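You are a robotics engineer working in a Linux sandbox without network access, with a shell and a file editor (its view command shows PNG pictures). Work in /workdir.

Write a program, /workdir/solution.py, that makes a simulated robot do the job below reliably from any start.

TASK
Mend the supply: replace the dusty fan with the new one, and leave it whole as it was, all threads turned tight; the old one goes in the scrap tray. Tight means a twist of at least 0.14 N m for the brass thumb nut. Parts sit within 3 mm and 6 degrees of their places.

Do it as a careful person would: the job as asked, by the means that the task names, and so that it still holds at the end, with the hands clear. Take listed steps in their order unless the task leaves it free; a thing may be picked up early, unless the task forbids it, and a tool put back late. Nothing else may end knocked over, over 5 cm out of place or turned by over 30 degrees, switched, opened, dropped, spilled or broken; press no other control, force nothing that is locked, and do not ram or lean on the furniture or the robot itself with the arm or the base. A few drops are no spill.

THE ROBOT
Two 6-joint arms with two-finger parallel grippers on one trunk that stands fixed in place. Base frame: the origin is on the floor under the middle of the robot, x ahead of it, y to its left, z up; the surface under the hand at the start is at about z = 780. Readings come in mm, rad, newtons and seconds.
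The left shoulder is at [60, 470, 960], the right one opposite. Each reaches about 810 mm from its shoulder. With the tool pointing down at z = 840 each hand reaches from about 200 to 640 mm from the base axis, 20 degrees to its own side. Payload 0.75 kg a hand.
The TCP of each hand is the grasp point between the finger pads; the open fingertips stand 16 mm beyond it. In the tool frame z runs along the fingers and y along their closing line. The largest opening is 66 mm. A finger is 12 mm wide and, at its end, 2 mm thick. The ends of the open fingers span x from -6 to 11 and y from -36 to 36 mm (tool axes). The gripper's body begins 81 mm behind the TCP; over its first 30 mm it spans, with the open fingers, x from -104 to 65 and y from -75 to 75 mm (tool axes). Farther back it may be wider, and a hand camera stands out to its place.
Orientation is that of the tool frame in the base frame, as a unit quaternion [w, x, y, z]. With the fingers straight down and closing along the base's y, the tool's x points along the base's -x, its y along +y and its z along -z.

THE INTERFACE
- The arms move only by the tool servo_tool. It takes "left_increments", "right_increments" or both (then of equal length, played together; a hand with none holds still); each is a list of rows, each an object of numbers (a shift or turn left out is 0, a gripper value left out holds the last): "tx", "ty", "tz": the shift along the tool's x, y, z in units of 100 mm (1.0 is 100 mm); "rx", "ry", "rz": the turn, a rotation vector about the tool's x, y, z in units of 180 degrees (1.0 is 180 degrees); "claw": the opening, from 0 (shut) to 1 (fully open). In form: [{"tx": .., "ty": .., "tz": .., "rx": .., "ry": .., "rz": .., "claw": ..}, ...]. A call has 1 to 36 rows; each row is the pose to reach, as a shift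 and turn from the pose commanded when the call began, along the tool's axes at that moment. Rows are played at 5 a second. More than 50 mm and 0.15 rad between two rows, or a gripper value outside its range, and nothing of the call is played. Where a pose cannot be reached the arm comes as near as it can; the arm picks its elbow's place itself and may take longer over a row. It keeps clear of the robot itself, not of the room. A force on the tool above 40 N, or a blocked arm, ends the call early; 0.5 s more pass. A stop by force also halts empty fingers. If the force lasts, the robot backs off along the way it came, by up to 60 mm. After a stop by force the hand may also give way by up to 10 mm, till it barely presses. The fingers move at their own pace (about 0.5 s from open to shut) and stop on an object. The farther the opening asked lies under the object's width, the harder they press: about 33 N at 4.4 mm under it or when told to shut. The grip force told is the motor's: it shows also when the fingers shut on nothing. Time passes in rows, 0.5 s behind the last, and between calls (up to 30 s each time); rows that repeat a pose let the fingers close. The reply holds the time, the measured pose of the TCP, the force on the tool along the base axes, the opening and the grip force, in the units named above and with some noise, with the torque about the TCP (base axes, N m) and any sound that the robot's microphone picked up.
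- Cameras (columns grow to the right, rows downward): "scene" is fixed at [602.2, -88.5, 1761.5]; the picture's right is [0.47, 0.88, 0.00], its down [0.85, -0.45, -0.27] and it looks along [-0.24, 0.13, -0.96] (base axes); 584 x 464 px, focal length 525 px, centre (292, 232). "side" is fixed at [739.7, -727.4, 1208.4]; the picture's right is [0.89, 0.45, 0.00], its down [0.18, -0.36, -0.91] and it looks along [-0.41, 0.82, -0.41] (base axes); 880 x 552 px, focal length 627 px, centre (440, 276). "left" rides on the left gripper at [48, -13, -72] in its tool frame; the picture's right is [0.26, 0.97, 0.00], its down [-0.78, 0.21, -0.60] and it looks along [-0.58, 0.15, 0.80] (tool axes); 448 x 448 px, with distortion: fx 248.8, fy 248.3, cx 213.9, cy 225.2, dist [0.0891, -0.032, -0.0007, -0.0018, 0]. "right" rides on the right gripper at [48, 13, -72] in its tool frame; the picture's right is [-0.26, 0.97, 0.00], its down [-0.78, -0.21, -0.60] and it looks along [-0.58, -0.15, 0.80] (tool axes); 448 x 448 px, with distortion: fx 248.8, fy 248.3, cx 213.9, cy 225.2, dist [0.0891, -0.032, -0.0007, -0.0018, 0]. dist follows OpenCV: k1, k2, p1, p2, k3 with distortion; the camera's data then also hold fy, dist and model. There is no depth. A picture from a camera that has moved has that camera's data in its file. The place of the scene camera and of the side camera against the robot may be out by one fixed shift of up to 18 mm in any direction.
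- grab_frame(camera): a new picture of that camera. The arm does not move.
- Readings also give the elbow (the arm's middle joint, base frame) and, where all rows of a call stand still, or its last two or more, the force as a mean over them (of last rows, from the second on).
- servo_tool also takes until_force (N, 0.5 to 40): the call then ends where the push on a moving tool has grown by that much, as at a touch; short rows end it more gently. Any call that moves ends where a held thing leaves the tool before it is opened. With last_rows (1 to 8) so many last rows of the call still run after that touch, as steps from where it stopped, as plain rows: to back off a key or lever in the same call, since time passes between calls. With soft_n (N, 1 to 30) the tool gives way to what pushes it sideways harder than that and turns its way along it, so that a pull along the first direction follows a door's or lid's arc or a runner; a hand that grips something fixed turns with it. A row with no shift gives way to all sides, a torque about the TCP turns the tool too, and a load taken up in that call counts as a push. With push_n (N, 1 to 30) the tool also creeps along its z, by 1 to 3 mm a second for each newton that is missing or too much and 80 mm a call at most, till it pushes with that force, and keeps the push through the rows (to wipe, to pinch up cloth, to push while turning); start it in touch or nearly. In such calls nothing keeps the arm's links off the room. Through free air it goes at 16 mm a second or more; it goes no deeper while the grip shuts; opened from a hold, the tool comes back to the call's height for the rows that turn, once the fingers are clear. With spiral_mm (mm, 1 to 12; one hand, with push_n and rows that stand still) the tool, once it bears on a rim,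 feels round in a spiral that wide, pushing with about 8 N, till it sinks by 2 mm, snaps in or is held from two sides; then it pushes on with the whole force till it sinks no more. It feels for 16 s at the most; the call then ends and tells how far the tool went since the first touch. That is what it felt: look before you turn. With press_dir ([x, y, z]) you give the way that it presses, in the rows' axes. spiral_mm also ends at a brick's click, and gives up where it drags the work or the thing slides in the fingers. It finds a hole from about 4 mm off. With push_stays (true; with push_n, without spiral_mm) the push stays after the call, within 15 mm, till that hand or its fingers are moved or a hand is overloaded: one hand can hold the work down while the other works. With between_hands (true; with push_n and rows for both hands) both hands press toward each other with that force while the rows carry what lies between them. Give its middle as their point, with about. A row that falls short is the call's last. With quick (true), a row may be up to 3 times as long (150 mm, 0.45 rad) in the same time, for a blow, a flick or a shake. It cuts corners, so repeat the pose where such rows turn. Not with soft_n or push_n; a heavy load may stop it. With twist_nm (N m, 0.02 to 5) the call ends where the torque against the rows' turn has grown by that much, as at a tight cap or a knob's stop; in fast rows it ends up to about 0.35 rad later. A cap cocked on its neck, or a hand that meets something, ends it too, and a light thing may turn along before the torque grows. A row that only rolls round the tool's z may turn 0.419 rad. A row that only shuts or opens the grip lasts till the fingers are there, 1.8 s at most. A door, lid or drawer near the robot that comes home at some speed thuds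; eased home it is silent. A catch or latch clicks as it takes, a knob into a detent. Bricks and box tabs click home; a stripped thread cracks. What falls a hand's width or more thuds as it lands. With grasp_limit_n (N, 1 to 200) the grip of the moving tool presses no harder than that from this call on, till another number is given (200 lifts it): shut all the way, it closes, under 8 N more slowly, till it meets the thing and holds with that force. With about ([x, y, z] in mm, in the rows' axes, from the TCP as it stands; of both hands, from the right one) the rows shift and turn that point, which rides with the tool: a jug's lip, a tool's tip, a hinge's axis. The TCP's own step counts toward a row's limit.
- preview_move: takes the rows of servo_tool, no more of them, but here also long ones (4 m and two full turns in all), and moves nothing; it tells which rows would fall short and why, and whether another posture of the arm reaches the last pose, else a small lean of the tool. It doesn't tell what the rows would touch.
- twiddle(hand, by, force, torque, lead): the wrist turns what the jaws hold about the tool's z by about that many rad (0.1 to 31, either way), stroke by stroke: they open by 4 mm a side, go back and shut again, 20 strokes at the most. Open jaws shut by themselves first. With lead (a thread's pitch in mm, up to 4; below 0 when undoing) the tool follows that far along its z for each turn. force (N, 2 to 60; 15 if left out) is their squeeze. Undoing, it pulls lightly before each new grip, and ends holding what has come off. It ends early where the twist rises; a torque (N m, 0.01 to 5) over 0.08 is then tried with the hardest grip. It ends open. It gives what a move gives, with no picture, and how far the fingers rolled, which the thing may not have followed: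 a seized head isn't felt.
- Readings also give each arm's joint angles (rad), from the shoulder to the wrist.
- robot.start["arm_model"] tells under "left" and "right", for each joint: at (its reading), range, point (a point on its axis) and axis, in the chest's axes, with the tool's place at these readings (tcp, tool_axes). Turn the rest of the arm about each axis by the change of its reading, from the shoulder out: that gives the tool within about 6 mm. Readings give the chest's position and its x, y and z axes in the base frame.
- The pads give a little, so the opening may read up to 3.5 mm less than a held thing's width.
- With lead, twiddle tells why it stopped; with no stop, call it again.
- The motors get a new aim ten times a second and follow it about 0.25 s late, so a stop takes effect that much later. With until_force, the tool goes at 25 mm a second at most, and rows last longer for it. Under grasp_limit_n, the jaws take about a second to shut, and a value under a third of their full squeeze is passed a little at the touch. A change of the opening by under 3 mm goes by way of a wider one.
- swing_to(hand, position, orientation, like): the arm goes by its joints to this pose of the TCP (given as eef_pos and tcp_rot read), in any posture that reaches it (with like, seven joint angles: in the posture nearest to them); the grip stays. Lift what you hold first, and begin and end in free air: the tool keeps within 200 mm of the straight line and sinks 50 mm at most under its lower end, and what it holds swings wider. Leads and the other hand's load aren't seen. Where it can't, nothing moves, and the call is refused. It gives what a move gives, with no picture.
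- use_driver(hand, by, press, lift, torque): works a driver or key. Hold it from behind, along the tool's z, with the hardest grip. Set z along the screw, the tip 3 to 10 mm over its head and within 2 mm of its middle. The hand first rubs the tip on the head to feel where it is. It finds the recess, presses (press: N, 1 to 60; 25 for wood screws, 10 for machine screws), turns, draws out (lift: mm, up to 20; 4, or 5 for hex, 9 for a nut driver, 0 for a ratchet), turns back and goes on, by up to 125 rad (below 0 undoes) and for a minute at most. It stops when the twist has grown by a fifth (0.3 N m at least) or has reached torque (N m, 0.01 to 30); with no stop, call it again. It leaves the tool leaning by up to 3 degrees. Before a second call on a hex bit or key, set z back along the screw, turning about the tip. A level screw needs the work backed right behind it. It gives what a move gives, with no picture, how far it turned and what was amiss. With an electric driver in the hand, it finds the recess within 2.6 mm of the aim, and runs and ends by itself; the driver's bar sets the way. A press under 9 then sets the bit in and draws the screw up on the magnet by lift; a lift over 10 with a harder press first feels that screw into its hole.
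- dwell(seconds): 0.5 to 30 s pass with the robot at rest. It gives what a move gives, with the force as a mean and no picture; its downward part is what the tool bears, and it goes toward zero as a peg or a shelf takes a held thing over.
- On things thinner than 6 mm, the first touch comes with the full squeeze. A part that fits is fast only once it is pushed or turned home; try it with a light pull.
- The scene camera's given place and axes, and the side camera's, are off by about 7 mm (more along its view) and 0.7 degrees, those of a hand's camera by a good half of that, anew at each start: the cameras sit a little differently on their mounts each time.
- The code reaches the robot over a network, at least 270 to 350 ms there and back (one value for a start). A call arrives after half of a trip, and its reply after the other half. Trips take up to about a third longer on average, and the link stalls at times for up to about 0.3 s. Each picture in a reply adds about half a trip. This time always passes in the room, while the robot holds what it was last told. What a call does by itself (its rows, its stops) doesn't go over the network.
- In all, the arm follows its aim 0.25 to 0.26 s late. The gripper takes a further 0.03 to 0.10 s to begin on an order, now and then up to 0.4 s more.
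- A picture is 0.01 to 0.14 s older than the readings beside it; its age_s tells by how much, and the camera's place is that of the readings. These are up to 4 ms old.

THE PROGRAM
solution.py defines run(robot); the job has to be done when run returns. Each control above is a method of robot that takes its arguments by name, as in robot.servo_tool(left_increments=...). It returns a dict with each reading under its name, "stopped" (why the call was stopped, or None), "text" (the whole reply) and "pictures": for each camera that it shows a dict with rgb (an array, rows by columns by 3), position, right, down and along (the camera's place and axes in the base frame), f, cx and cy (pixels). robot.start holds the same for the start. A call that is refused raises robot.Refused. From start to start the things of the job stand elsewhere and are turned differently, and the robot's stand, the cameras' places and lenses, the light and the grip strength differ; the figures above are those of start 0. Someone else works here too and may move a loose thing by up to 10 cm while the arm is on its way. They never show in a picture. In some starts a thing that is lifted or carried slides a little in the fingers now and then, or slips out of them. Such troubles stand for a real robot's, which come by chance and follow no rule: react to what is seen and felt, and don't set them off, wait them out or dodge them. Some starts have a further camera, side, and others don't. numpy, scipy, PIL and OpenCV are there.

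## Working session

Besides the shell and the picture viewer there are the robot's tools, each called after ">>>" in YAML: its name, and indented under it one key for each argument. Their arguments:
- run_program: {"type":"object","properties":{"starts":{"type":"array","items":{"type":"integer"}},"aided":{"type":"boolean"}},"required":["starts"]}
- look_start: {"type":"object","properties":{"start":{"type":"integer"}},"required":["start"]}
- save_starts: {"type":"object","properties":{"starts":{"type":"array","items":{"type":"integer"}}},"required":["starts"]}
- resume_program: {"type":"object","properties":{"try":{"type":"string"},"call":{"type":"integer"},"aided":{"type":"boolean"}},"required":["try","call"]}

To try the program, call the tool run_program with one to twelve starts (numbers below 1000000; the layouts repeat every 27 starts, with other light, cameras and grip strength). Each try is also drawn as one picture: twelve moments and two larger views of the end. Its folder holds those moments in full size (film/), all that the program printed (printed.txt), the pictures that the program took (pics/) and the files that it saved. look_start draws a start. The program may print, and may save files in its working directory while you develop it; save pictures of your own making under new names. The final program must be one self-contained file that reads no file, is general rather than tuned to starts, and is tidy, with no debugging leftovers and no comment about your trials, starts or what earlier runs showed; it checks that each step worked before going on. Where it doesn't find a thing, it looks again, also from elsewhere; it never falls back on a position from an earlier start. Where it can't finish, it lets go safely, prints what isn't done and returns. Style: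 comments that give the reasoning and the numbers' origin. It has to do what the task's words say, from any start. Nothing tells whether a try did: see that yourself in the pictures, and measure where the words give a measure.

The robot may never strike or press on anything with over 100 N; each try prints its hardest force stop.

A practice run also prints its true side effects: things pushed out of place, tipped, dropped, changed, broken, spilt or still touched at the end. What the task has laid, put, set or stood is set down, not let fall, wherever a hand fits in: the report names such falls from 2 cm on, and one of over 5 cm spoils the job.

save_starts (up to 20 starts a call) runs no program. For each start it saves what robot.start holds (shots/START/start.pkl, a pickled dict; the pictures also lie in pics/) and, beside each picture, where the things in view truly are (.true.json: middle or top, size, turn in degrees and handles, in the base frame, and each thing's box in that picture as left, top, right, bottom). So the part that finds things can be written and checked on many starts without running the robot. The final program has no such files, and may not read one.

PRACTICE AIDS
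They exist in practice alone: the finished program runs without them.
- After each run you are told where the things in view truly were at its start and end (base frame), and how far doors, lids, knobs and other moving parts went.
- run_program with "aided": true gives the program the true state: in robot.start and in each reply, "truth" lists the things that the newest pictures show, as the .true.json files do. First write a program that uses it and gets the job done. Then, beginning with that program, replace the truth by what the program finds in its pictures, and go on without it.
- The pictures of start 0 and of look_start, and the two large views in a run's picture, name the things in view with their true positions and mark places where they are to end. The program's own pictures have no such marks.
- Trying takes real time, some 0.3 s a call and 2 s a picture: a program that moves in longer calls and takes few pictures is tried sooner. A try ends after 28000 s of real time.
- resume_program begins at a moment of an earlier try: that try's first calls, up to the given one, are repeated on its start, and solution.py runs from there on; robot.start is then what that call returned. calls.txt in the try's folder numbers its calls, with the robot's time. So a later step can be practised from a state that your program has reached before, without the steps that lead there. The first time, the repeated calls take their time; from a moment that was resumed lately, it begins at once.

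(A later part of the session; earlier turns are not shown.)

```bash
cd /workdir && cat src/a_head.py && cat src/c_models.py && cat src/d_parts.py
```

```text
"""Mends the supply: takes off both thumb nuts, the guard and the dusty fan, lays that fan in the
scrap tray, puts on the new fan, the guard and the nuts, and tightens the nuts.

The arms are soft, and their readings are out by some mm and degrees, while a part goes on the
studs only from about 1 mm off.  So nothing is done by the readings alone.  The scene camera only
tells where to point a hand camera.  That one shows the thing and the fingers in one picture, and
every grasp and every fit is steered by it.  Things are found by fitting their edges to a picture.

What is left to do is worked out anew from the supply's state after each step (Job.to_do).  A step
that fails its check raises Trouble; the hands are then cleared, whatever was lost is looked for,
and the list is taken up again.

Lengths are in mm, and angles in rad unless degrees are named.  The robot's figures come from its
description; the things' sizes and colours, and the joints' friction, are measured.
"""

import collections
import contextlib
import itertools

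import cv2
import numpy as np
from scipy.spatial.transform import Rotation


# ---------------------------------------------------------------------------------------------
# Rigid motions.  Poses are 4 x 4 matrices.
# ---------------------------------------------------------------------------------------------

def pose(R=None, p=(0, 0, 0)):
    T = np.eye(4)
    if R is not None:
        T[:3, :3] = R
    T[:3, 3] = p
    return T


def shift(x, y, z):
    return pose(None, (x, y, z))


def rot(vector):
    return cv2.Rodrigues(np.asarray(vector, float))[0]


def rotvec(R):
    return Rotation.from_matrix(R[:3, :3]).as_rotvec()


def flat(x, y, z, yaw):
    """Pose of a thing that lies level, turned by yaw (rad) about the vertical."""
    return pose(rot((0, 0, yaw)), (x, y, z))


def inv(T):
    return pose(T[:3, :3].T, -T[:3, :3].T @ T[:3, 3])


def apply(T, points):
    return np.asarray(points, float) @ T[:3, :3].T + T[:3, 3]


def small(T):
    """The six numbers (shift, rotation vector) of a pose."""
    return np.concatenate([T[:3, 3], rotvec(T)])


def from_small(v):
    return pose(rot(v[3:]), v[:3])


def difference(A, B):
    """From pose B to pose A: the shift and the rotation vector, in the axes that they are given in."""
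    return np.concatenate([A[:3, 3] - B[:3, 3], rotvec(A[:3, :3] @ B[:3, :3].T)])


def moved(T, d):
    """The pose that lies by the difference d from T."""
    return pose(rot(d[3:]) @ T[:3, :3], T[:3, 3] + d[:3])


def yaw_of(T):
    return np.arctan2(T[1, 0], T[0, 0])


def tilt_of(T):
    """Angle (degrees) between a pose's z and the z of the frame that it is given in."""
    return np.degrees(np.arccos(np.clip(T[2, 2], -1, 1)))


def wrap(angle, period=2 * np.pi):
    return (angle + period / 2) % period - period / 2


def norm(v):
    return float(np.linalg.norm(v))


def unit(v):
    v = np.asarray(v, float)
    return v / np.maximum(np.linalg.norm(v, axis=-1, keepdims=True), 1e-9)


# ---------------------------------------------------------------------------------------------
# The things' shapes
# ---------------------------------------------------------------------------------------------

FULL_GAP = 66.0                 # the gripper's largest opening
TABLE_Z = 780.0                 # the table's top, from the robot's description

# The things' sizes, measured in close pictures.  The lid's frame has its origin in the middle of
# the lid's top, and x along the lid towards the fan.
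LID_HEIGHT = 50.0
LID_HALF = (75.0, 43.0)
SEAT = np.array([25.0, 0.0, 0.0])                           # where the fan's middle belongs
STUDS = np.array([[5.0, -20.0, 0.0], [45.0, 20.0, 0.0]])    # through two opposite corners of the fan
STUD_HEIGHT = 35.0
HALF = 25.0                                                 # of the side of a fan and of the guard
FAN_HEIGHT, GUARD_HEIGHT, NUT_HEIGHT = 20.0, 7.0, 14.0
NUT_RADIUS = 10.0
NUT_SEATED, NUT_FREE = 27.0, 31.0       # a nut's underside over the lid: on the guard, and at the thread's start
TRAY_HALF, TRAY_HEIGHT, TRAY_FLOOR = (65.0, 55.0), 28.0, 4.0
# The middle and the half size of each of the tray's walls.
TRAY_WALLS = [wall for side in (-1, 1) for wall in (((63 * side, 0), (2, 55)), ((0, 53 * side), (65, 2)))]


def lattice(xs, ys, zs):
    return np.stack(np.meshgrid(xs, ys, zs), -1).reshape(-1, 3).astype(float)


def box(x0, x1, y0, y1, z0, z1):
    return np.array([(x, y, z) for x in (x0, x1) for y in (y0, y1) for z in (z0, z1)], float)


def drum(centre, radius, z0, z1):
    angle = np.arange(12) * np.pi / 6
    return np.array([(radius * np.cos(a), radius * np.sin(a), z) for a in angle for z in (z0, z1)]) + centre


LID_TINT = unit([-0.2, 0.1, 1])     # the grey lid less the wood


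def lid_edges():
    """Eight slots of 2.4 x 56 mm, four screws and the rim.  The rim is rounded, and the light
    decides where its edge appears, to about 0.5 mm."""
    edges = Edges()
    for side, end in ((-1, "slot end"), (1, "fan end")):
        for x in np.arange(-66, -23, 6):
            edges.line("slot", (x + side * 1.2, -26, 0), (x + side * 1.2, 26, 0), (side, 0, 0), LIGHTER, 6.5)
            edges.line("marks", (x - 0.6, side * 28, 0), (x + 0.6, side * 28, 0), (0, side, 0), LIGHTER, 0.6, 0.1)
        for y in (-37, 37):
            edges.circle("marks", (side * 69, y, 0), 2.05, LIGHTER, 8, 0.5)
        edges.line("side", (-72, side * 42.15, -1.1), (72, side * 42.15, -1.1), (0, side, 0), -LID_TINT, 2.5, 0.6)
        edges.line(end, (side * 74.15, -40, -1.1), (side * 74.15, 40, -1.1), (side, 0, 0), -LID_TINT, 2.5, 0.45)
    return edges


LID = lid_edges()


def outline(eye, half, height, contrast, step, corner):
    """A box's outline against what lies behind it: its foot where a wall faces the eye, else its rim."""
    rim, foot = (Edges().rectangle("outline", np.array([0, 0, z]), *half, contrast, step, corner) for z in (height, 0))
    facing = np.sum((eye - rim.points) * rim.across, 1) > 0
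    return rim.where(~facing).joined(foot.where(facing), np.eye(4), "outline")


def frame_edges(edges, z, bore):
    """Adds what fans and guard share: a round opening and four corner holes in a top at this height."""
    for x in (-20, 20):
        for y in (-20, 20):
            edges.circle("holes", (x, y, z), 2.5, LIGHTER, 10)
    return edges.circle("holes", (0, 0, z), bore, LIGHTER, 56)


def fan_edges(eye, tint):
    """The frame, which differs from the wood by this tint, and the round label on the hub."""
    edges = outline(eye, (24.85, 24.85), FAN_HEIGHT, -tint, 2.5, 1.5)
    edges.contrast[edges.points[:, 2] == 0] = ANY       # the walls fade to grey at their foot
    return frame_edges(edges, FAN_HEIGHT, 22.95).circle("label", (0, 0, FAN_HEIGHT - 0.5), 10.5, -LIGHTER, 28)


def guard_edges(eye):
    """The frame and the grille: two rings and a cross of bars.

    Beyond an edge of the grille the eye sees either its wall, which is darker, or whatever lies
    under the guard.  Where it sees only a sliver of wall, the two edges run into each other."""
    edges = frame_edges(Edges(), GUARD_HEIGHT, 22.3)
    for radius in (11.5, 17.5):
        for side in (-1, 1):
            edges.circle("grille", (0, 0, GUARD_HEIGHT - 0.3), radius + 0.7 * side, -side * LIGHTER, 32)
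    edges = edges.where(np.abs(edges.points[:, :2]).min(1) > 2.0)
    for along, across in (np.eye(3)[[0, 1]], np.eye(3)[[1, 0]]):
        for far in (-20.3, -14.5, -8.5, 8.5, 14.5, 20.3):
            for side in (-1, 1):
                middle = far * along + 0.85 * side * across + (0, 0, GUARD_HEIGHT - 0.3)
                edges.add("grille", middle[None], along, side * across, -LIGHTER, 0.3)
    wall = -np.sum(unit(eye - edges.points) * edges.across, 1) * np.sign(edges.contrast[:, 0])
    edges.contrast[wall < 0.03] = ANY
    edges = edges.where((wall < 0.03) | (wall > 0.15))
    return edges.joined(outline(eye, (24.85, 24.85), GUARD_HEIGHT, ANY, 2.5, 1.5), np.eye(4), "outline")


def nut_edges(eye, held=False):
    """The outline of a thumb nut's head, and its hole, as seen from the point eye.

    The knurled head has a mean radius of 9.7 mm and stands on a collar of 4 mm.  From nearly
    straight above, the wall is a mere sliver, and the top's rim is the outline all round."""
    edges = Edges().circle("outline", (0, 0, NUT_HEIGHT - 0.4), 9.7, ANY, 64, 0.45)
    if norm(eye[:2]) > 0.25 * eye[2]:
        near, low = unit([eye[0], eye[1], 0]), Edges().circle("outline", (0, 0, 4.0), 9.7, ANY, 64, 0.45)
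        edges = edges.where(edges.across @ near < 0.2).joined(low.where(low.across @ near > 0.3), np.eye(4), "outline")
    if held:        # light then comes through the hole, and it hardly shows
        return edges.circle("outline", (0, 0, NUT_HEIGHT), 2.1, ANY, 16, 0.5)
    return edges.circle("holes", (0, 0, NUT_HEIGHT), 2.1, LIGHTER, 24, 0.4)


def tray_edges(eye):
    return outline(eye, TRAY_HALF, TRAY_HEIGHT, -REDDER, 5, 10)


OPENING = Edges().circle("top", (0, 0, 0), 22.35, LIGHTER, 56)     # the dark disc in the bare seat


def finger_edges(gap):
    """The three edges that outline each fingertip, in the tool's frame, as the hand cameras show them."""
    edges = Edges()
    for side in (-1, 1):
        def point(x, y, z):
            return np.array([x, side * (gap / 2 + y), z])
        edges.line("tip", point(7.3, 0.0, 15.4), point(-0.5, -0.15, 15.0), (0, 0, 1), LIGHTER, 0.8)
        edges.line("back", point(-2.17, 0.0, 12.95), point(-13.87, 3.2, -21.05), (-1, 0, 0), LIGHTER, 1.8)
        edges.line("front", point(8.74, 2.33, 13.2), point(14.79, 13.78, -14.8), (1, 0, 0), LIGHTER, 1.5)
    return edges


def finger_solids(gap):
    """Each finger as a convex solid, 1 mm too large, up to its root."""
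    solids = []
    for side in (-1, 1):
        tip = box(-2.5, 9.3, -1, 2.6, 16, 16)
        root = box(-23, 22.5, 4.5, 28, -45, -45)
        solids.append((np.vstack([tip, root]) + [0, gap / 2, 0]) * [1, side, 1])
    return solids


def finger_roots(gap):
    """The blocks that carry the fingers.  They are next to the camera, and fill the picture's corners."""
    return [(box(-26, 24.5, 8, 40, -42, -66) + [0, gap / 2, 0]) * [1, side, 1] for side in (-1, 1)]


def nominal_mount(side):
    """The hand camera in the tool's frame, as described: 50 mm off the axis, 15 degrees round it, 72 mm back."""
    turn = rot((0, 0, np.radians(15 if side == "right" else -15)))
    return pose(turn @ [[0, -0.8, -0.6], [1, 0, 0], [0, -0.6, 0.8]], turn @ [50, 0, -72])


# ---------------------------------------------------------------------------------------------
# The loose things in a hand camera's picture
# ---------------------------------------------------------------------------------------------

# Tilts of up to 45 degrees in all directions, about 15 degrees apart; a fit makes up the rest.
TILTS = [pose(rot(np.radians(angle) * rot((0, 0, 2 * np.pi * k / count))[0]))
         for angle, count in ((0, 1), (15, 6), (30, 12), (45, 16)) for k in range(count)]


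def faces_camera(T):
    """Seen from over 63 degrees aside, a top shrinks to a line that any streak in the wood fits."""
    return unit(inv(T)[:3, 3])[2] > 0.45


class Kind:
    """A kind of loose thing.  Its origin is the middle of its underside.

    It looks the same in as many turns as symmetry says (0: in any).  edges gives its edges as seen
    from a point."""

    def __init__(self, name, half, height, edges, symmetry, pads=None, colour=None):
        self.name, self.half, self.height, self.symmetry = name, np.broadcast_to(half, 2), height, symmetry
        self.edges_from = edges
        self.pads = pads        # how far over its underside the middle of the finger pads goes
        self.colour = colour    # some spots, weights for the shades there, and the least that they come to
        self.round = symmetry == 0
        self.opening = 32.0 if self.round else FULL_GAP     # 6 mm to spare on each side of a nut

    def solid(self, margin):
        if self.round:
            return drum((0, 0, 0), self.half[0] + margin, -margin, self.height + margin)
        x, y = self.half + margin
        return box(-x, x, -y, y, -margin, self.height + margin)

    def top_at(self, place):
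        return apply(place, self.solid(0))[:, 2].max()

    def has_its_colour(self, view, T, hidden):
        if self.colour is None:
            return True
        spots, weights, least = self.colour
        pixels = view.project(apply(T, spots))
        values = (shades(view.sample(pixels)) @ weights)[view.shows(pixels, hidden)]
        return len(values) > 0 and np.median(values) > least

    def refined(self, view, T, hidden, sigma, prior):
        """The fit next to T.  The worst group of edges counts for half of the score, as a wrong
        thing often fits all groups but one."""
        fit = fit_edges(view, self.edges_from(inv(T)[:3, 3]), T, sigma, hidden, (6, 4, 3, 2, 1.5), prior)
        marks = list(fit.marks().values())
        fit.score = (np.mean(marks) + min(marks)) / 2 if marks and fit.count >= 20 else 0.0
        return fit

    def fits(self, view, guess, hidden, doubt, sigma, turn):
        """Fits near the guess: first from the guess itself, then from a search within doubt (mm)
        and turn (degrees, in steps of 5) of it.  sigma is as for fit_edges."""
        yield self.refined(view, guess, hidden, sigma, guess)
        edges = self.edges_from(inv(guess)[:3, 3])
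        turns = [0] if self.round else np.radians(np.linspace(-turn, turn, 1 + 2 * int(np.ceil(turn / 5))))
        poses = [guess @ flat(0, 0, rise * sigma[2], angle) for angle in turns for rise in (-1, 0, 1)]
        chart = Chart(view, guess @ shift(0, 0, self.height), doubt + 1.8 * self.half[0] + 10, hidden)
        found = [self.refined(view, T, hidden, sigma, T) for T in chart.search(edges, poses, doubt, 5)]
        yield from sorted(found, key=lambda fit: -fit.score)

    def tumbled_fits(self, view, guess, hidden, doubt):
        """As fits, for a square part that has fallen and may be propped on other things.  A search
        in the guess's plane comes near it even then, and the tilts are tried at the best places."""
        def refined(T):
            for _ in range(2):      # the edges that show change with the tilt
                fit = self.refined(view, T, hidden, (30, 30, 15, 10, 10, 10), T)
                T = fit.T
            fit.score *= faces_camera(T)
            return fit

        def search(T, moves, reach, count):
            poses = [T @ top @ move @ flat(0, 0, -self.height, turn) for move in moves
                     for turn in np.radians(np.arange(-45, 45, 7.5))]
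            chart = Chart(view, T @ top, reach + 1.8 * self.half[0] + 30, hidden)
            return chart.search(self.edges_from(inv(T)[:3, 3]), filter(faces_camera, poses), reach, count)
        top = shift(0, 0, self.height)
        yield refined(guess)
        for spot in search(guess, [shift(0, 0, rise) for rise in (0, 12, 24)], doubt, 8):
            yield from map(refined, search(spot, TILTS, 10, 1))


def label_print(view, T):
    """The print on the hub of a fan at T in the camera's frame: 4 cells to the mm, without shadows.
    Only dark strokes under 3 mm wide are kept, within 8.3 mm of the middle, clear of the label's rim."""
    x, y = np.meshgrid(*[np.linspace(-10.5, 10.5, 85)] * 2)
    light = np.log(view.sample(view.project(apply(T, np.stack([x, y, 0 * x + FAN_HEIGHT - 0.5], -1)))).mean(2) + 0.02)
    ink = cv2.morphologyEx(light, cv2.MORPH_BLACKHAT, np.ones((11, 11))) * (np.hypot(x, y) < 8.3)
    return ink - cv2.GaussianBlur(ink, (0, 0), 4)


def likeness(label, other):
    """The correlation of two prints at the best shift within 1 mm."""
    return float(cv2.matchTemplate(label, other[4:-4, 4:-4], cv2.TM_CCOEFF_NORMED).max())


# The fingertips stand 5 mm beyond the middle of the pads, so they stay clear of what a part lies on.
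# In shades, green less blue is about 0.24 on brass and 0.14 at most on the wood.
NUT_TOP = drum(0, 6, NUT_HEIGHT, NUT_HEIGHT)
NUT = Kind("thumb nut", NUT_RADIUS, NUT_HEIGHT, nut_edges, 0, 8.5, (NUT_TOP, (0, 1, -1), 0.18))
HELD_NUT = Kind("thumb nut", NUT_RADIUS, NUT_HEIGHT, lambda eye: nut_edges(eye, True), 0)
GUARD = Kind("guard", HALF, GUARD_HEIGHT, guard_edges, 4, 7.0)
# The fans have one shape.  Blue less red is about 0.2 on the new one's frame and -0.2 on the dust.
FRAME = np.array([(x * a, y * b, FAN_HEIGHT) for x in (-1, 1) for y in (-1, 1) for a, b in ((22, 16), (16, 22))])
OLD_FAN = Kind("dusty fan", HALF, FAN_HEIGHT, lambda eye: fan_edges(eye, ANY), 4, 10.0, (FRAME, (1, 0, -1), 0.07))
NEW_FAN = Kind("new fan", HALF, FAN_HEIGHT, lambda eye: fan_edges(eye, BLUER), 4, 10.0, (FRAME, (-1, 0, 1), -0.07))
# Red less green is 0.3 or more in the tray, and 0.16 at most on the wood.
FLOOR = lattice(np.linspace(-50, 50, 6), np.linspace(-40, 40, 5), [TRAY_FLOOR])
TRAY = Kind("scrap tray", TRAY_HALF, TRAY_HEIGHT, tray_edges, 2, colour=(FLOOR, (1, -1, 0), 0.23))
```

```bash
cd /workdir && cat src/g_arm.py
```

```text
# ---------------------------------------------------------------------------------------------
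# One arm: moving it, and knowing where its tool truly is
# ---------------------------------------------------------------------------------------------

class Trouble(Exception):
    """A step did not work, and the job cannot go on as planned."""


class Unseen(Trouble):
    """A thing does not show where it was looked for."""

    def __init__(self, name):
        super().__init__(f"the {name} is not to be seen")


class Slipped(Trouble):
    """What a hand held has left its jaws."""

    def __init__(self, arm):
        super().__init__(f"the {arm.held.kind.name} slipped out of the {arm.side} hand")
        self.arm = arm


DOWN = pose(np.diag([-1.0, 1.0, -1.0]))     # the tool over a level frame, fingers down
TIP = 15.2                                  # from the TCP to the fingers' ends
TICK = 2 * np.pi / 4096                     # the step in which the joints are read
MOST_ROLL = 3.03                            # the last joint's range, less its friction
LEAST_SLACK = 12.0                          # an arm that is stretched further has no say over its reach

# How far the aim must lead each joint before it turns, downwards and upwards in its angle: its
# friction and, at the shoulder and the elbow, the arm's weight.  These change with posture and
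# load, so they are learnt on the way, by up to LEAD_ROOM.
LEAD = np.array([[-2.5, -35, -12, -3, -4, -3], [2.5, -5, -4, 3, 3, 3]]) / 1000
LEAD_ROOM = np.array([6, 40, 0, 16, 16, 10]) / 1000


class Arm:
    """There are three poses of the tool: the aim that it was given, what the joints read, and the
    true one, which is the reading corrected by what the hand camera has shown."""

    def __init__(self, robot, side, latest):
        self.robot, self.side = robot, side
        self.latest = latest                    # the newest readings; both arms share them
        chest = pose(np.array(latest["chest axes"]).T, latest["chest position"])
        self.chain = Chain(latest["arm_model"][side], chest)
        self.aim = self.read
        self.lead, self.lead_before_stop = LEAD.copy(), None
        self.sag, self.tilt = 0.0, np.zeros(3)  # from the read pose to the true one, in the waist's axes
        self.mount = inv(nominal_mount(side))   # the tool in the camera's frame
        self.mount_share = 0.0                  # how much of the fingers' outline speaks for that
        self.held, self.hold = None, None       # the part in the jaws, and its pose in the tool's frame

    def reading(self, name):
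        return np.array(self.latest[f"{self.side}_{name}"], float)

    @property
    def read(self):
        w, x, y, z = self.reading("tcp_rot")
        return pose(Rotation.from_quat([x, y, z, w]).as_matrix(), self.reading("eef_pos"))

    @property
    def joints(self):
        return self.reading("joint angles")[self.chain.used]

    @property
    def gap(self):
        return float(self.reading("finger_gap"))

    def waist(self, T):
        way = T[:3, 3] - self.chain.shoulder
        return rot((0, 0, np.arctan2(way[1], way[0])))

    def error(self, T):
        """From the read pose to the true one, near T.  It comes from the joints, so it turns with the waist."""
        return np.concatenate([(0, 0, self.sag), self.waist(T) @ self.tilt])

    @property
    def tool(self):
        return moved(self.read, self.error(self.read))

    @property
    def camera(self):
        return self.tool @ inv(self.mount)

    def as_read(self, T):
        return moved(T, -self.error(T))

    def call(self, control, **arguments):
        try:
            reply = getattr(self.robot, control)(**arguments)
        except self.robot.Refused as refusal:
            raise Trouble(f"{control} was refused: {refusal}") from None
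        self.latest.update(reply)
        return reply

    def play(self, aims, gap=None, **options):
        """Plays the poses as rows.  Gives why they did not all run, or None.

        A row may be 50 mm and 0.15 rad long, or 0.419 rad if it only rolls; a call has 36 at most."""
        poses = []
        for aim in aims:
            before = poses[-1] if poses else self.aim
            step = small(inv(before) @ aim)
            rolls = norm(step[:5]) < 1e-3
            count = int(max(norm(step[:3]) / 49, norm(step[3:]) / (0.415 if rolls else 0.148))) + 1
            poses += [before @ from_small(step * k / count) for k in range(1, count + 1)]
        for first in range(0, len(poses), 36):
            batch = poses[first:first + 36]
            claw = {} if gap is None else {"claw": gap / FULL_GAP}
            steps = [small(inv(self.aim) @ aim) / np.repeat([100, np.pi], 3) for aim in batch]
            rows = [dict(zip(("tx", "ty", "tz", "rx", "ry", "rz"), step.tolist()), **claw) for step in steps]
            reply = self.call("servo_tool", **{f"{self.side}_increments": rows}, **options)
            stop = reply["stopped"] or ("out of reach" if "out of reach" in reply["text"] else None)
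            self.aim = self.read if stop else batch[-1]
            if stop:    # the robot now takes the shoulder's sag into its own aim, till the next swing
                if self.lead_before_stop is None:
                    self.lead_before_stop = self.lead.copy()
                self.lead[:, 1] -= self.lead[:, 1].mean() + 0.003
            # The pads give by up to 3.5 mm; jaws that shut further have lost their part.
            if self.held and self.gap < 2 * self.held.kind.half[0] - 6:
                raise Slipped(self)
            if stop:
                return stop
        return None

    @property
    def roll_sign(self):
        return float(np.sign(self.chain.axes[5] @ self.chain.tool[:3, 2]))

    @property
    def aims(self):
        """The angles that the joints are told to take."""
        aims = self.chain.inverse(self.aim, self.joints)
        return self.joints if aims is None else aims

    def pose_for(self, aims):
        """The aim for some joint angles, kept just inside their ranges so that no row falls short."""
        aims = np.clip(aims, self.chain.range[:, 0] + 0.004, self.chain.range[:, 1] - 0.004)
        aims[2] = max(aims[2], self.chain.straight + 0.05)
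        return self.chain.forward(aims)[0]

    def with_shoulder(self, lead):
        """The present aim, but with the shoulder's leading its angle by so much (rad)."""
        aims = self.aims
        aims[1] = self.joints[1] + lead
        return self.pose_for(aims)

    @property
    def resting(self):
        """An aim under which the arm stays where it is."""
        return self.with_shoulder(self.lead[:, 1].mean())

    def bearing(self, extra=0.0):
        """An aim under which the tool just begins to sink; each extra mrad presses with some 1.5 N."""
        return self.with_shoulder(self.lead[1, 1] + extra)

    def relax(self):
        """Takes the aim back to where the joints are, so that the hand does not spring when it lets go."""
        self.play([self.pose_for(self.joints + self.lead.mean(0))] * 3)

    def follow(self, path, gap=None, free=True):
        """Runs through joint angles, each aim leading its joint in the way that it has to turn.

        The shoulder goes on creeping while its aim leads, so its lead is taken back at the end.
        A move through free air shows how good the leads were."""
        start = q = self.joints
        leads, ways, rows = self.aims - q, np.zeros(6), []
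        moving = np.ptp([q] + path, axis=0) > TICK / 2
        for angles in path:
            ways = np.where(moving & (np.abs(angles - q) > 1e-5), np.sign(angles - q), ways)
            leads = np.select([ways < 0, ways > 0], self.lead, leads)
            q = angles
            rows.append(self.pose_for(q + leads))
        leads[1] = self.lead[:, 1].mean()
        stop = self.play(rows + rows[-1:] * 2 + [self.pose_for(q + leads)], gap)
        if free and not stop:
            self.learn(ways, q - self.joints, stuck=np.abs(self.joints - start) < TICK / 2)
        return stop

    def learn(self, ways, short, stuck):
        """Changes the leads of the joints that turned these ways and ended short by so much.

        A joint sticks and slips, so only about half of a miss is believed; less of it goes to the
        lead for the other way.  A joint that did not start at all needs 3 ticks more at least."""
        # The elbow's miss moves the tool as half of it at the shoulder and half at the wrist would.
        short[[1, 4]] += short[2] / 2
        short = np.where(stuck, ways * np.maximum(1.5 * np.abs(short), 3 * TICK), short)
        short = np.clip(short, -0.02, 0.02) * np.abs(ways)
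        self.lead += short * np.where([ways < 0, ways > 0], 0.55, [0.2, 0.45, 0, 0.3, 0.2, 0.2])
        self.lead = np.clip(self.lead, LEAD - LEAD_ROOM, LEAD + LEAD_ROOM)

    def leaned(self, T):
        """The true pose T, leaning about its TCP no more than it takes to bring it within reach."""
        for _ in range(5):
            short = LEAST_SLACK - self.chain.slack(self.as_read(T))
            if short > 0:
                axis = np.cross(T[:3, 2], unit(self.chain.wrist(T) - self.chain.shoulder))
                T = pose(rot(axis / (axis @ axis) * short / self.chain.hand_length) @ T[:3, :3], T[:3, 3])
        return T

    def way(self, goal, step):
        """Joint angles that lead to a pose in steps of at most so many mm, easing in and out.

        The wrist goes in a straight line, which stays within reach if both ends do, and the hand
        rolls whichever way keeps its last joint within range.  Gives how far that joint should
        turn ahead, and the angles.  With the easing, the longest step is 1.25 of the mean."""
        q = self.joints
        start, wrist = self.chain.forward(q)[0], self.chain.wrist
        swing = np.cross(start[:3, 2], goal[:3, 2])
        swing = unit(swing) * np.arctan2(norm(swing), start[:3, 2] @ goal[:3, 2])
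        travel = max(norm(goal[:3, 3] - start[:3, 3]), norm(wrist(goal) - wrist(start)))
        roll = rotvec((rot(swing) @ start[:3, :3]).T @ goal[:3, :3])[2]
        count = int(np.ceil(1.25 * max(travel / step, norm(swing) / 0.1, min(abs(roll), 0.8) / 0.12, 0.1)))
        parts = np.arange(1, count + 1) / count
        parts -= 0.25 * np.sin(2 * np.pi * parts) / (2 * np.pi)
        path = []
        for t in parts:
            R = rot(swing * t) @ start[:3, :3]
            point = wrist(start) + t * (wrist(goal) - wrist(start)) + self.chain.hand_length * R[:, 2]
            q = self.chain.inverse(pose(R, point), q)
            if q is None:
                raise Trouble(f"the {self.side} hand cannot reach {goal[:3, 3].round()}")
            path.append(q)
        roll = np.clip(wrap(q[5] + self.roll_sign * roll), -MOST_ROLL, MOST_ROLL) - q[5]
        # Rows that only roll may be three times as fast, so most of a long roll comes first.
        ahead = np.sign(roll) * max(abs(roll) - 0.1 * count, 0)
        ahead = ahead if abs(ahead) > 0.5 else 0.0
        ahead = np.clip(self.joints[5] + ahead, -MOST_ROLL, MOST_ROLL) - self.joints[5] if ahead else 0.0
        return ahead, [q + np.eye(6)[5] * (ahead + t * (roll - ahead)) for q, t in zip(path, parts)]

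    def move(self, goal, gap=None, step=35, free=True):
        """To a true pose, as near as the soft joints get at one go (2 to 3 mm), by step mm in a row.
        free says that the way is through free air, so that a stop means trouble."""
        target = self.as_read(self.leaned(goal))
        ahead, path = self.way(target, step)
        stop = None
        if ahead:
            stop = self.play(self.roll_rows(self.resting, ahead * self.roll_sign), gap)
            path = self.way(target, step)[1]
        stop = stop or self.follow(path, gap, free)
        if stop and free:
            raise Trouble(f"the {self.side} hand was stopped: {stop}")

    def raise_by(self, height, step, free=True):
        self.move(shift(0, 0, height) @ self.tool, step=step, free=free)

    def tap(self, down):
        """Lowers (or lifts) the tool by a few mm with the shoulder alone; gives how far it went."""
        change, before = np.zeros(6), self.read[2, 3]
        change[1] = -down / self.chain.forward(self.joints)[1][2, 1]
        self.follow([self.joints + change], free=False)
        return before - self.read[2, 3]

    def correct(self, d, height):
        """Moves the tool by a small difference, with as few joints as will do; a miss in z that is
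        under height is left as it is.

        Every joint that turns stops up to 1 mm off at the tool.  The waist and the wrist's pitch
        are the finest, and the shoulder alone moves the tool almost straight up or down; the price
        is a third of a degree of tilt for each mm along the arm."""
        jacobian = self.chain.forward(self.joints)[1]
        joints = [0, 4, 5] + ([1] if abs(d[2]) > height else [])
        rows = [0, 1, 5] + ([2] if abs(d[2]) > height else [])
        change = np.zeros(6)
        change[joints] = np.linalg.solve(jacobian[np.ix_(rows, joints)], d[rows])
        self.follow([self.joints + change])

    @staticmethod
    def roll_rows(start, angle):
        count = int(np.ceil(abs(angle) / 0.41))
        return [start @ flat(0, 0, 0, angle * k / count) for k in range(1, count + 1)]

    @property
    def roll(self):
        """The last joint's angle; it grows as a nut is screwed in."""
        return self.joints[5] * self.roll_sign

    def roll_to(self, roll, start, gap):
        """Sets the jaws at the aim start, and then turns the last joint alone."""
        rows = self.roll_rows(start, roll - self.roll)
        stop = self.play([start] * 2 + rows + rows[-1:], gap)
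        if stop:
            raise Trouble(f"the {self.side} hand was stopped: {stop}")

    def twist(self, angle, step, torque):
        """Rolls by an angle in steps, with the hardest grip, or till the twist has grown by the
        torque (N m); gives whether it has."""
        self.set_gap(0)
        start = self.bearing()
        self.play([start] * 2)
        rows = [start @ flat(0, 0, 0, turn) for turn in np.linspace(0, angle, int(angle / step) + 2)]
        return self.play(rows[1:], twist_nm=torque) is not None

    def touch_down(self, depth):
        """Taps downwards by so many mm, or till two taps in a row find the way blocked; gives how
        many mm were left.  A tap under 4 mm may not get the shoulder going; one of 7 mm presses
        with 20 N at the most."""
        lowest, blocked = self.read[2, 3] - depth, 0
        while self.read[2, 3] > lowest + 1 and blocked < 2:
            blocked = blocked + 1 if self.tap(np.clip(self.read[2, 3] - lowest, 5, 7)) < 1.2 else 0
        return self.read[2, 3] - lowest

    def set_gap(self, gap):
        """Three rows and the half second behind them give the jaws time for their whole way."""
        self.play([self.resting] * 3, gap)

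    def grip(self, part, place):
        """Shuts the jaws on a part that lies at this place.  They centre it and square it up, and
        their opening then reads about 1 mm under its width; up to 4 over it if it stays askew."""
        hold = inv(self.tool) @ (self.in_line(place) if part.kind.round else place)
        self.set_gap(0)
        if abs(self.gap - 2 * part.kind.half[0]) > 5:
            self.set_gap(part.kind.opening)
            raise Trouble(f"the {self.side} hand missed the {part.kind.name}")
        across = hold[:3, np.abs(hold[1, :2]).argmax()]
        middle = apply(hold, (0, 0, part.kind.pads)) * [1, 0, 1]
        R = rot(np.cross(across, [0, np.sign(across[1]), 0])) @ hold[:3, :3]
        self.held, self.hold = part, pose(R, middle) @ shift(0, 0, -part.kind.pads)

    def let_go(self, gap):
        self.held = None
        self.set_gap(gap)

    def in_line(self, T):
        """The level pose at T's position that is turned as the hand is."""
        return flat(*T[:3, 3], np.arctan2(-self.tool[0, 1], self.tool[1, 1]))

    def swing(self, q):
        """To some joint angles by the robot's own joint move, after which the aim is known exactly."""
        lead = self.lead if self.lead_before_stop is None else self.lead_before_stop
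        self.lead_before_stop = None
        aim, like = self.pose_for(q + lead.mean(0)), np.zeros(7)
        like[self.chain.used] = q
        x, y, z, w = Rotation.from_matrix(aim[:3, :3]).as_quat()
        self.call("swing_to", hand=self.side, position=aim[:3, 3].tolist(), orientation=[w, x, y, z],
                  like=like.tolist())
        self.aim, self.lead = aim, lead

    def picture(self):
        """A new picture.  While the fingers have not been seen well, it also serves to calibrate."""
        view = View(self.robot.grab_frame(camera=self.side)["pictures"][self.side])
        if self.mount_share < 0.97 and self.gap > FULL_GAP - 3:
            self.calibrate(view)
        return view

    def calibrate(self, view):
        """Finds the tool in the camera's frame from the outline of the open fingers.  The camera
        sits up to 12 mm off its described place along its view, and 10 mm across."""
        edges, nominal = finger_edges(self.gap), inv(nominal_mount(self.side))
        depths = [shift(0, 0, depth) @ nominal for depth in range(-12, 13, 3)]
        found = Chart(view, shift(*nominal[:3, 3]), 100).search(edges, depths, 10, 5)
        for rough in [self.mount] + found:
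            fit = fit_edges(view, edges, rough, (5, 5, 5, 0.3, 0.3, 0.3), reaches=(10, 6, 3, 2, 1.5), prior=nominal)
            share = fit.count / len(edges.points)
            if share > max(self.mount_share, 0.8):
                self.mount, self.mount_share = fit.T, share

    def fingers(self):
        return [apply(self.mount, solid) for solid in finger_solids(self.gap) + finger_roots(self.gap)]

    def in_front(self):
        """What hides the things beyond the hand from its camera."""
        held = [apply(self.mount @ self.hold, self.held.kind.solid(1.5))] if self.held else []
        return self.fingers() + held

    def level_by(self, T):
        """Learns how far the hand leans from its readings, from a level thing at T in the camera's frame."""
        levelling = self.waist(self.read).T @ np.cross((self.camera @ T)[:3, 2], [0, 0, 1])
        self.tilt = rotvec(rot(levelling) @ rot(self.tilt))

    def gauge_by(self, T, height):
        """Learns how far the hand hangs under its readings, from a thing at T of known height."""
        self.sag = np.clip(self.sag + height - (self.camera @ T)[2, 3], -12, 12)

    def sees(self, T, height):
        """The place of a level thing that is seen at T: where the line of sight meets its known height."""
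        eye, seen = self.camera[:3, 3], self.camera @ T
        sight = seen[:3, 3] - eye
        return flat(*(eye + sight * (height - eye[2]) / sight[2]), yaw_of(seen))
```

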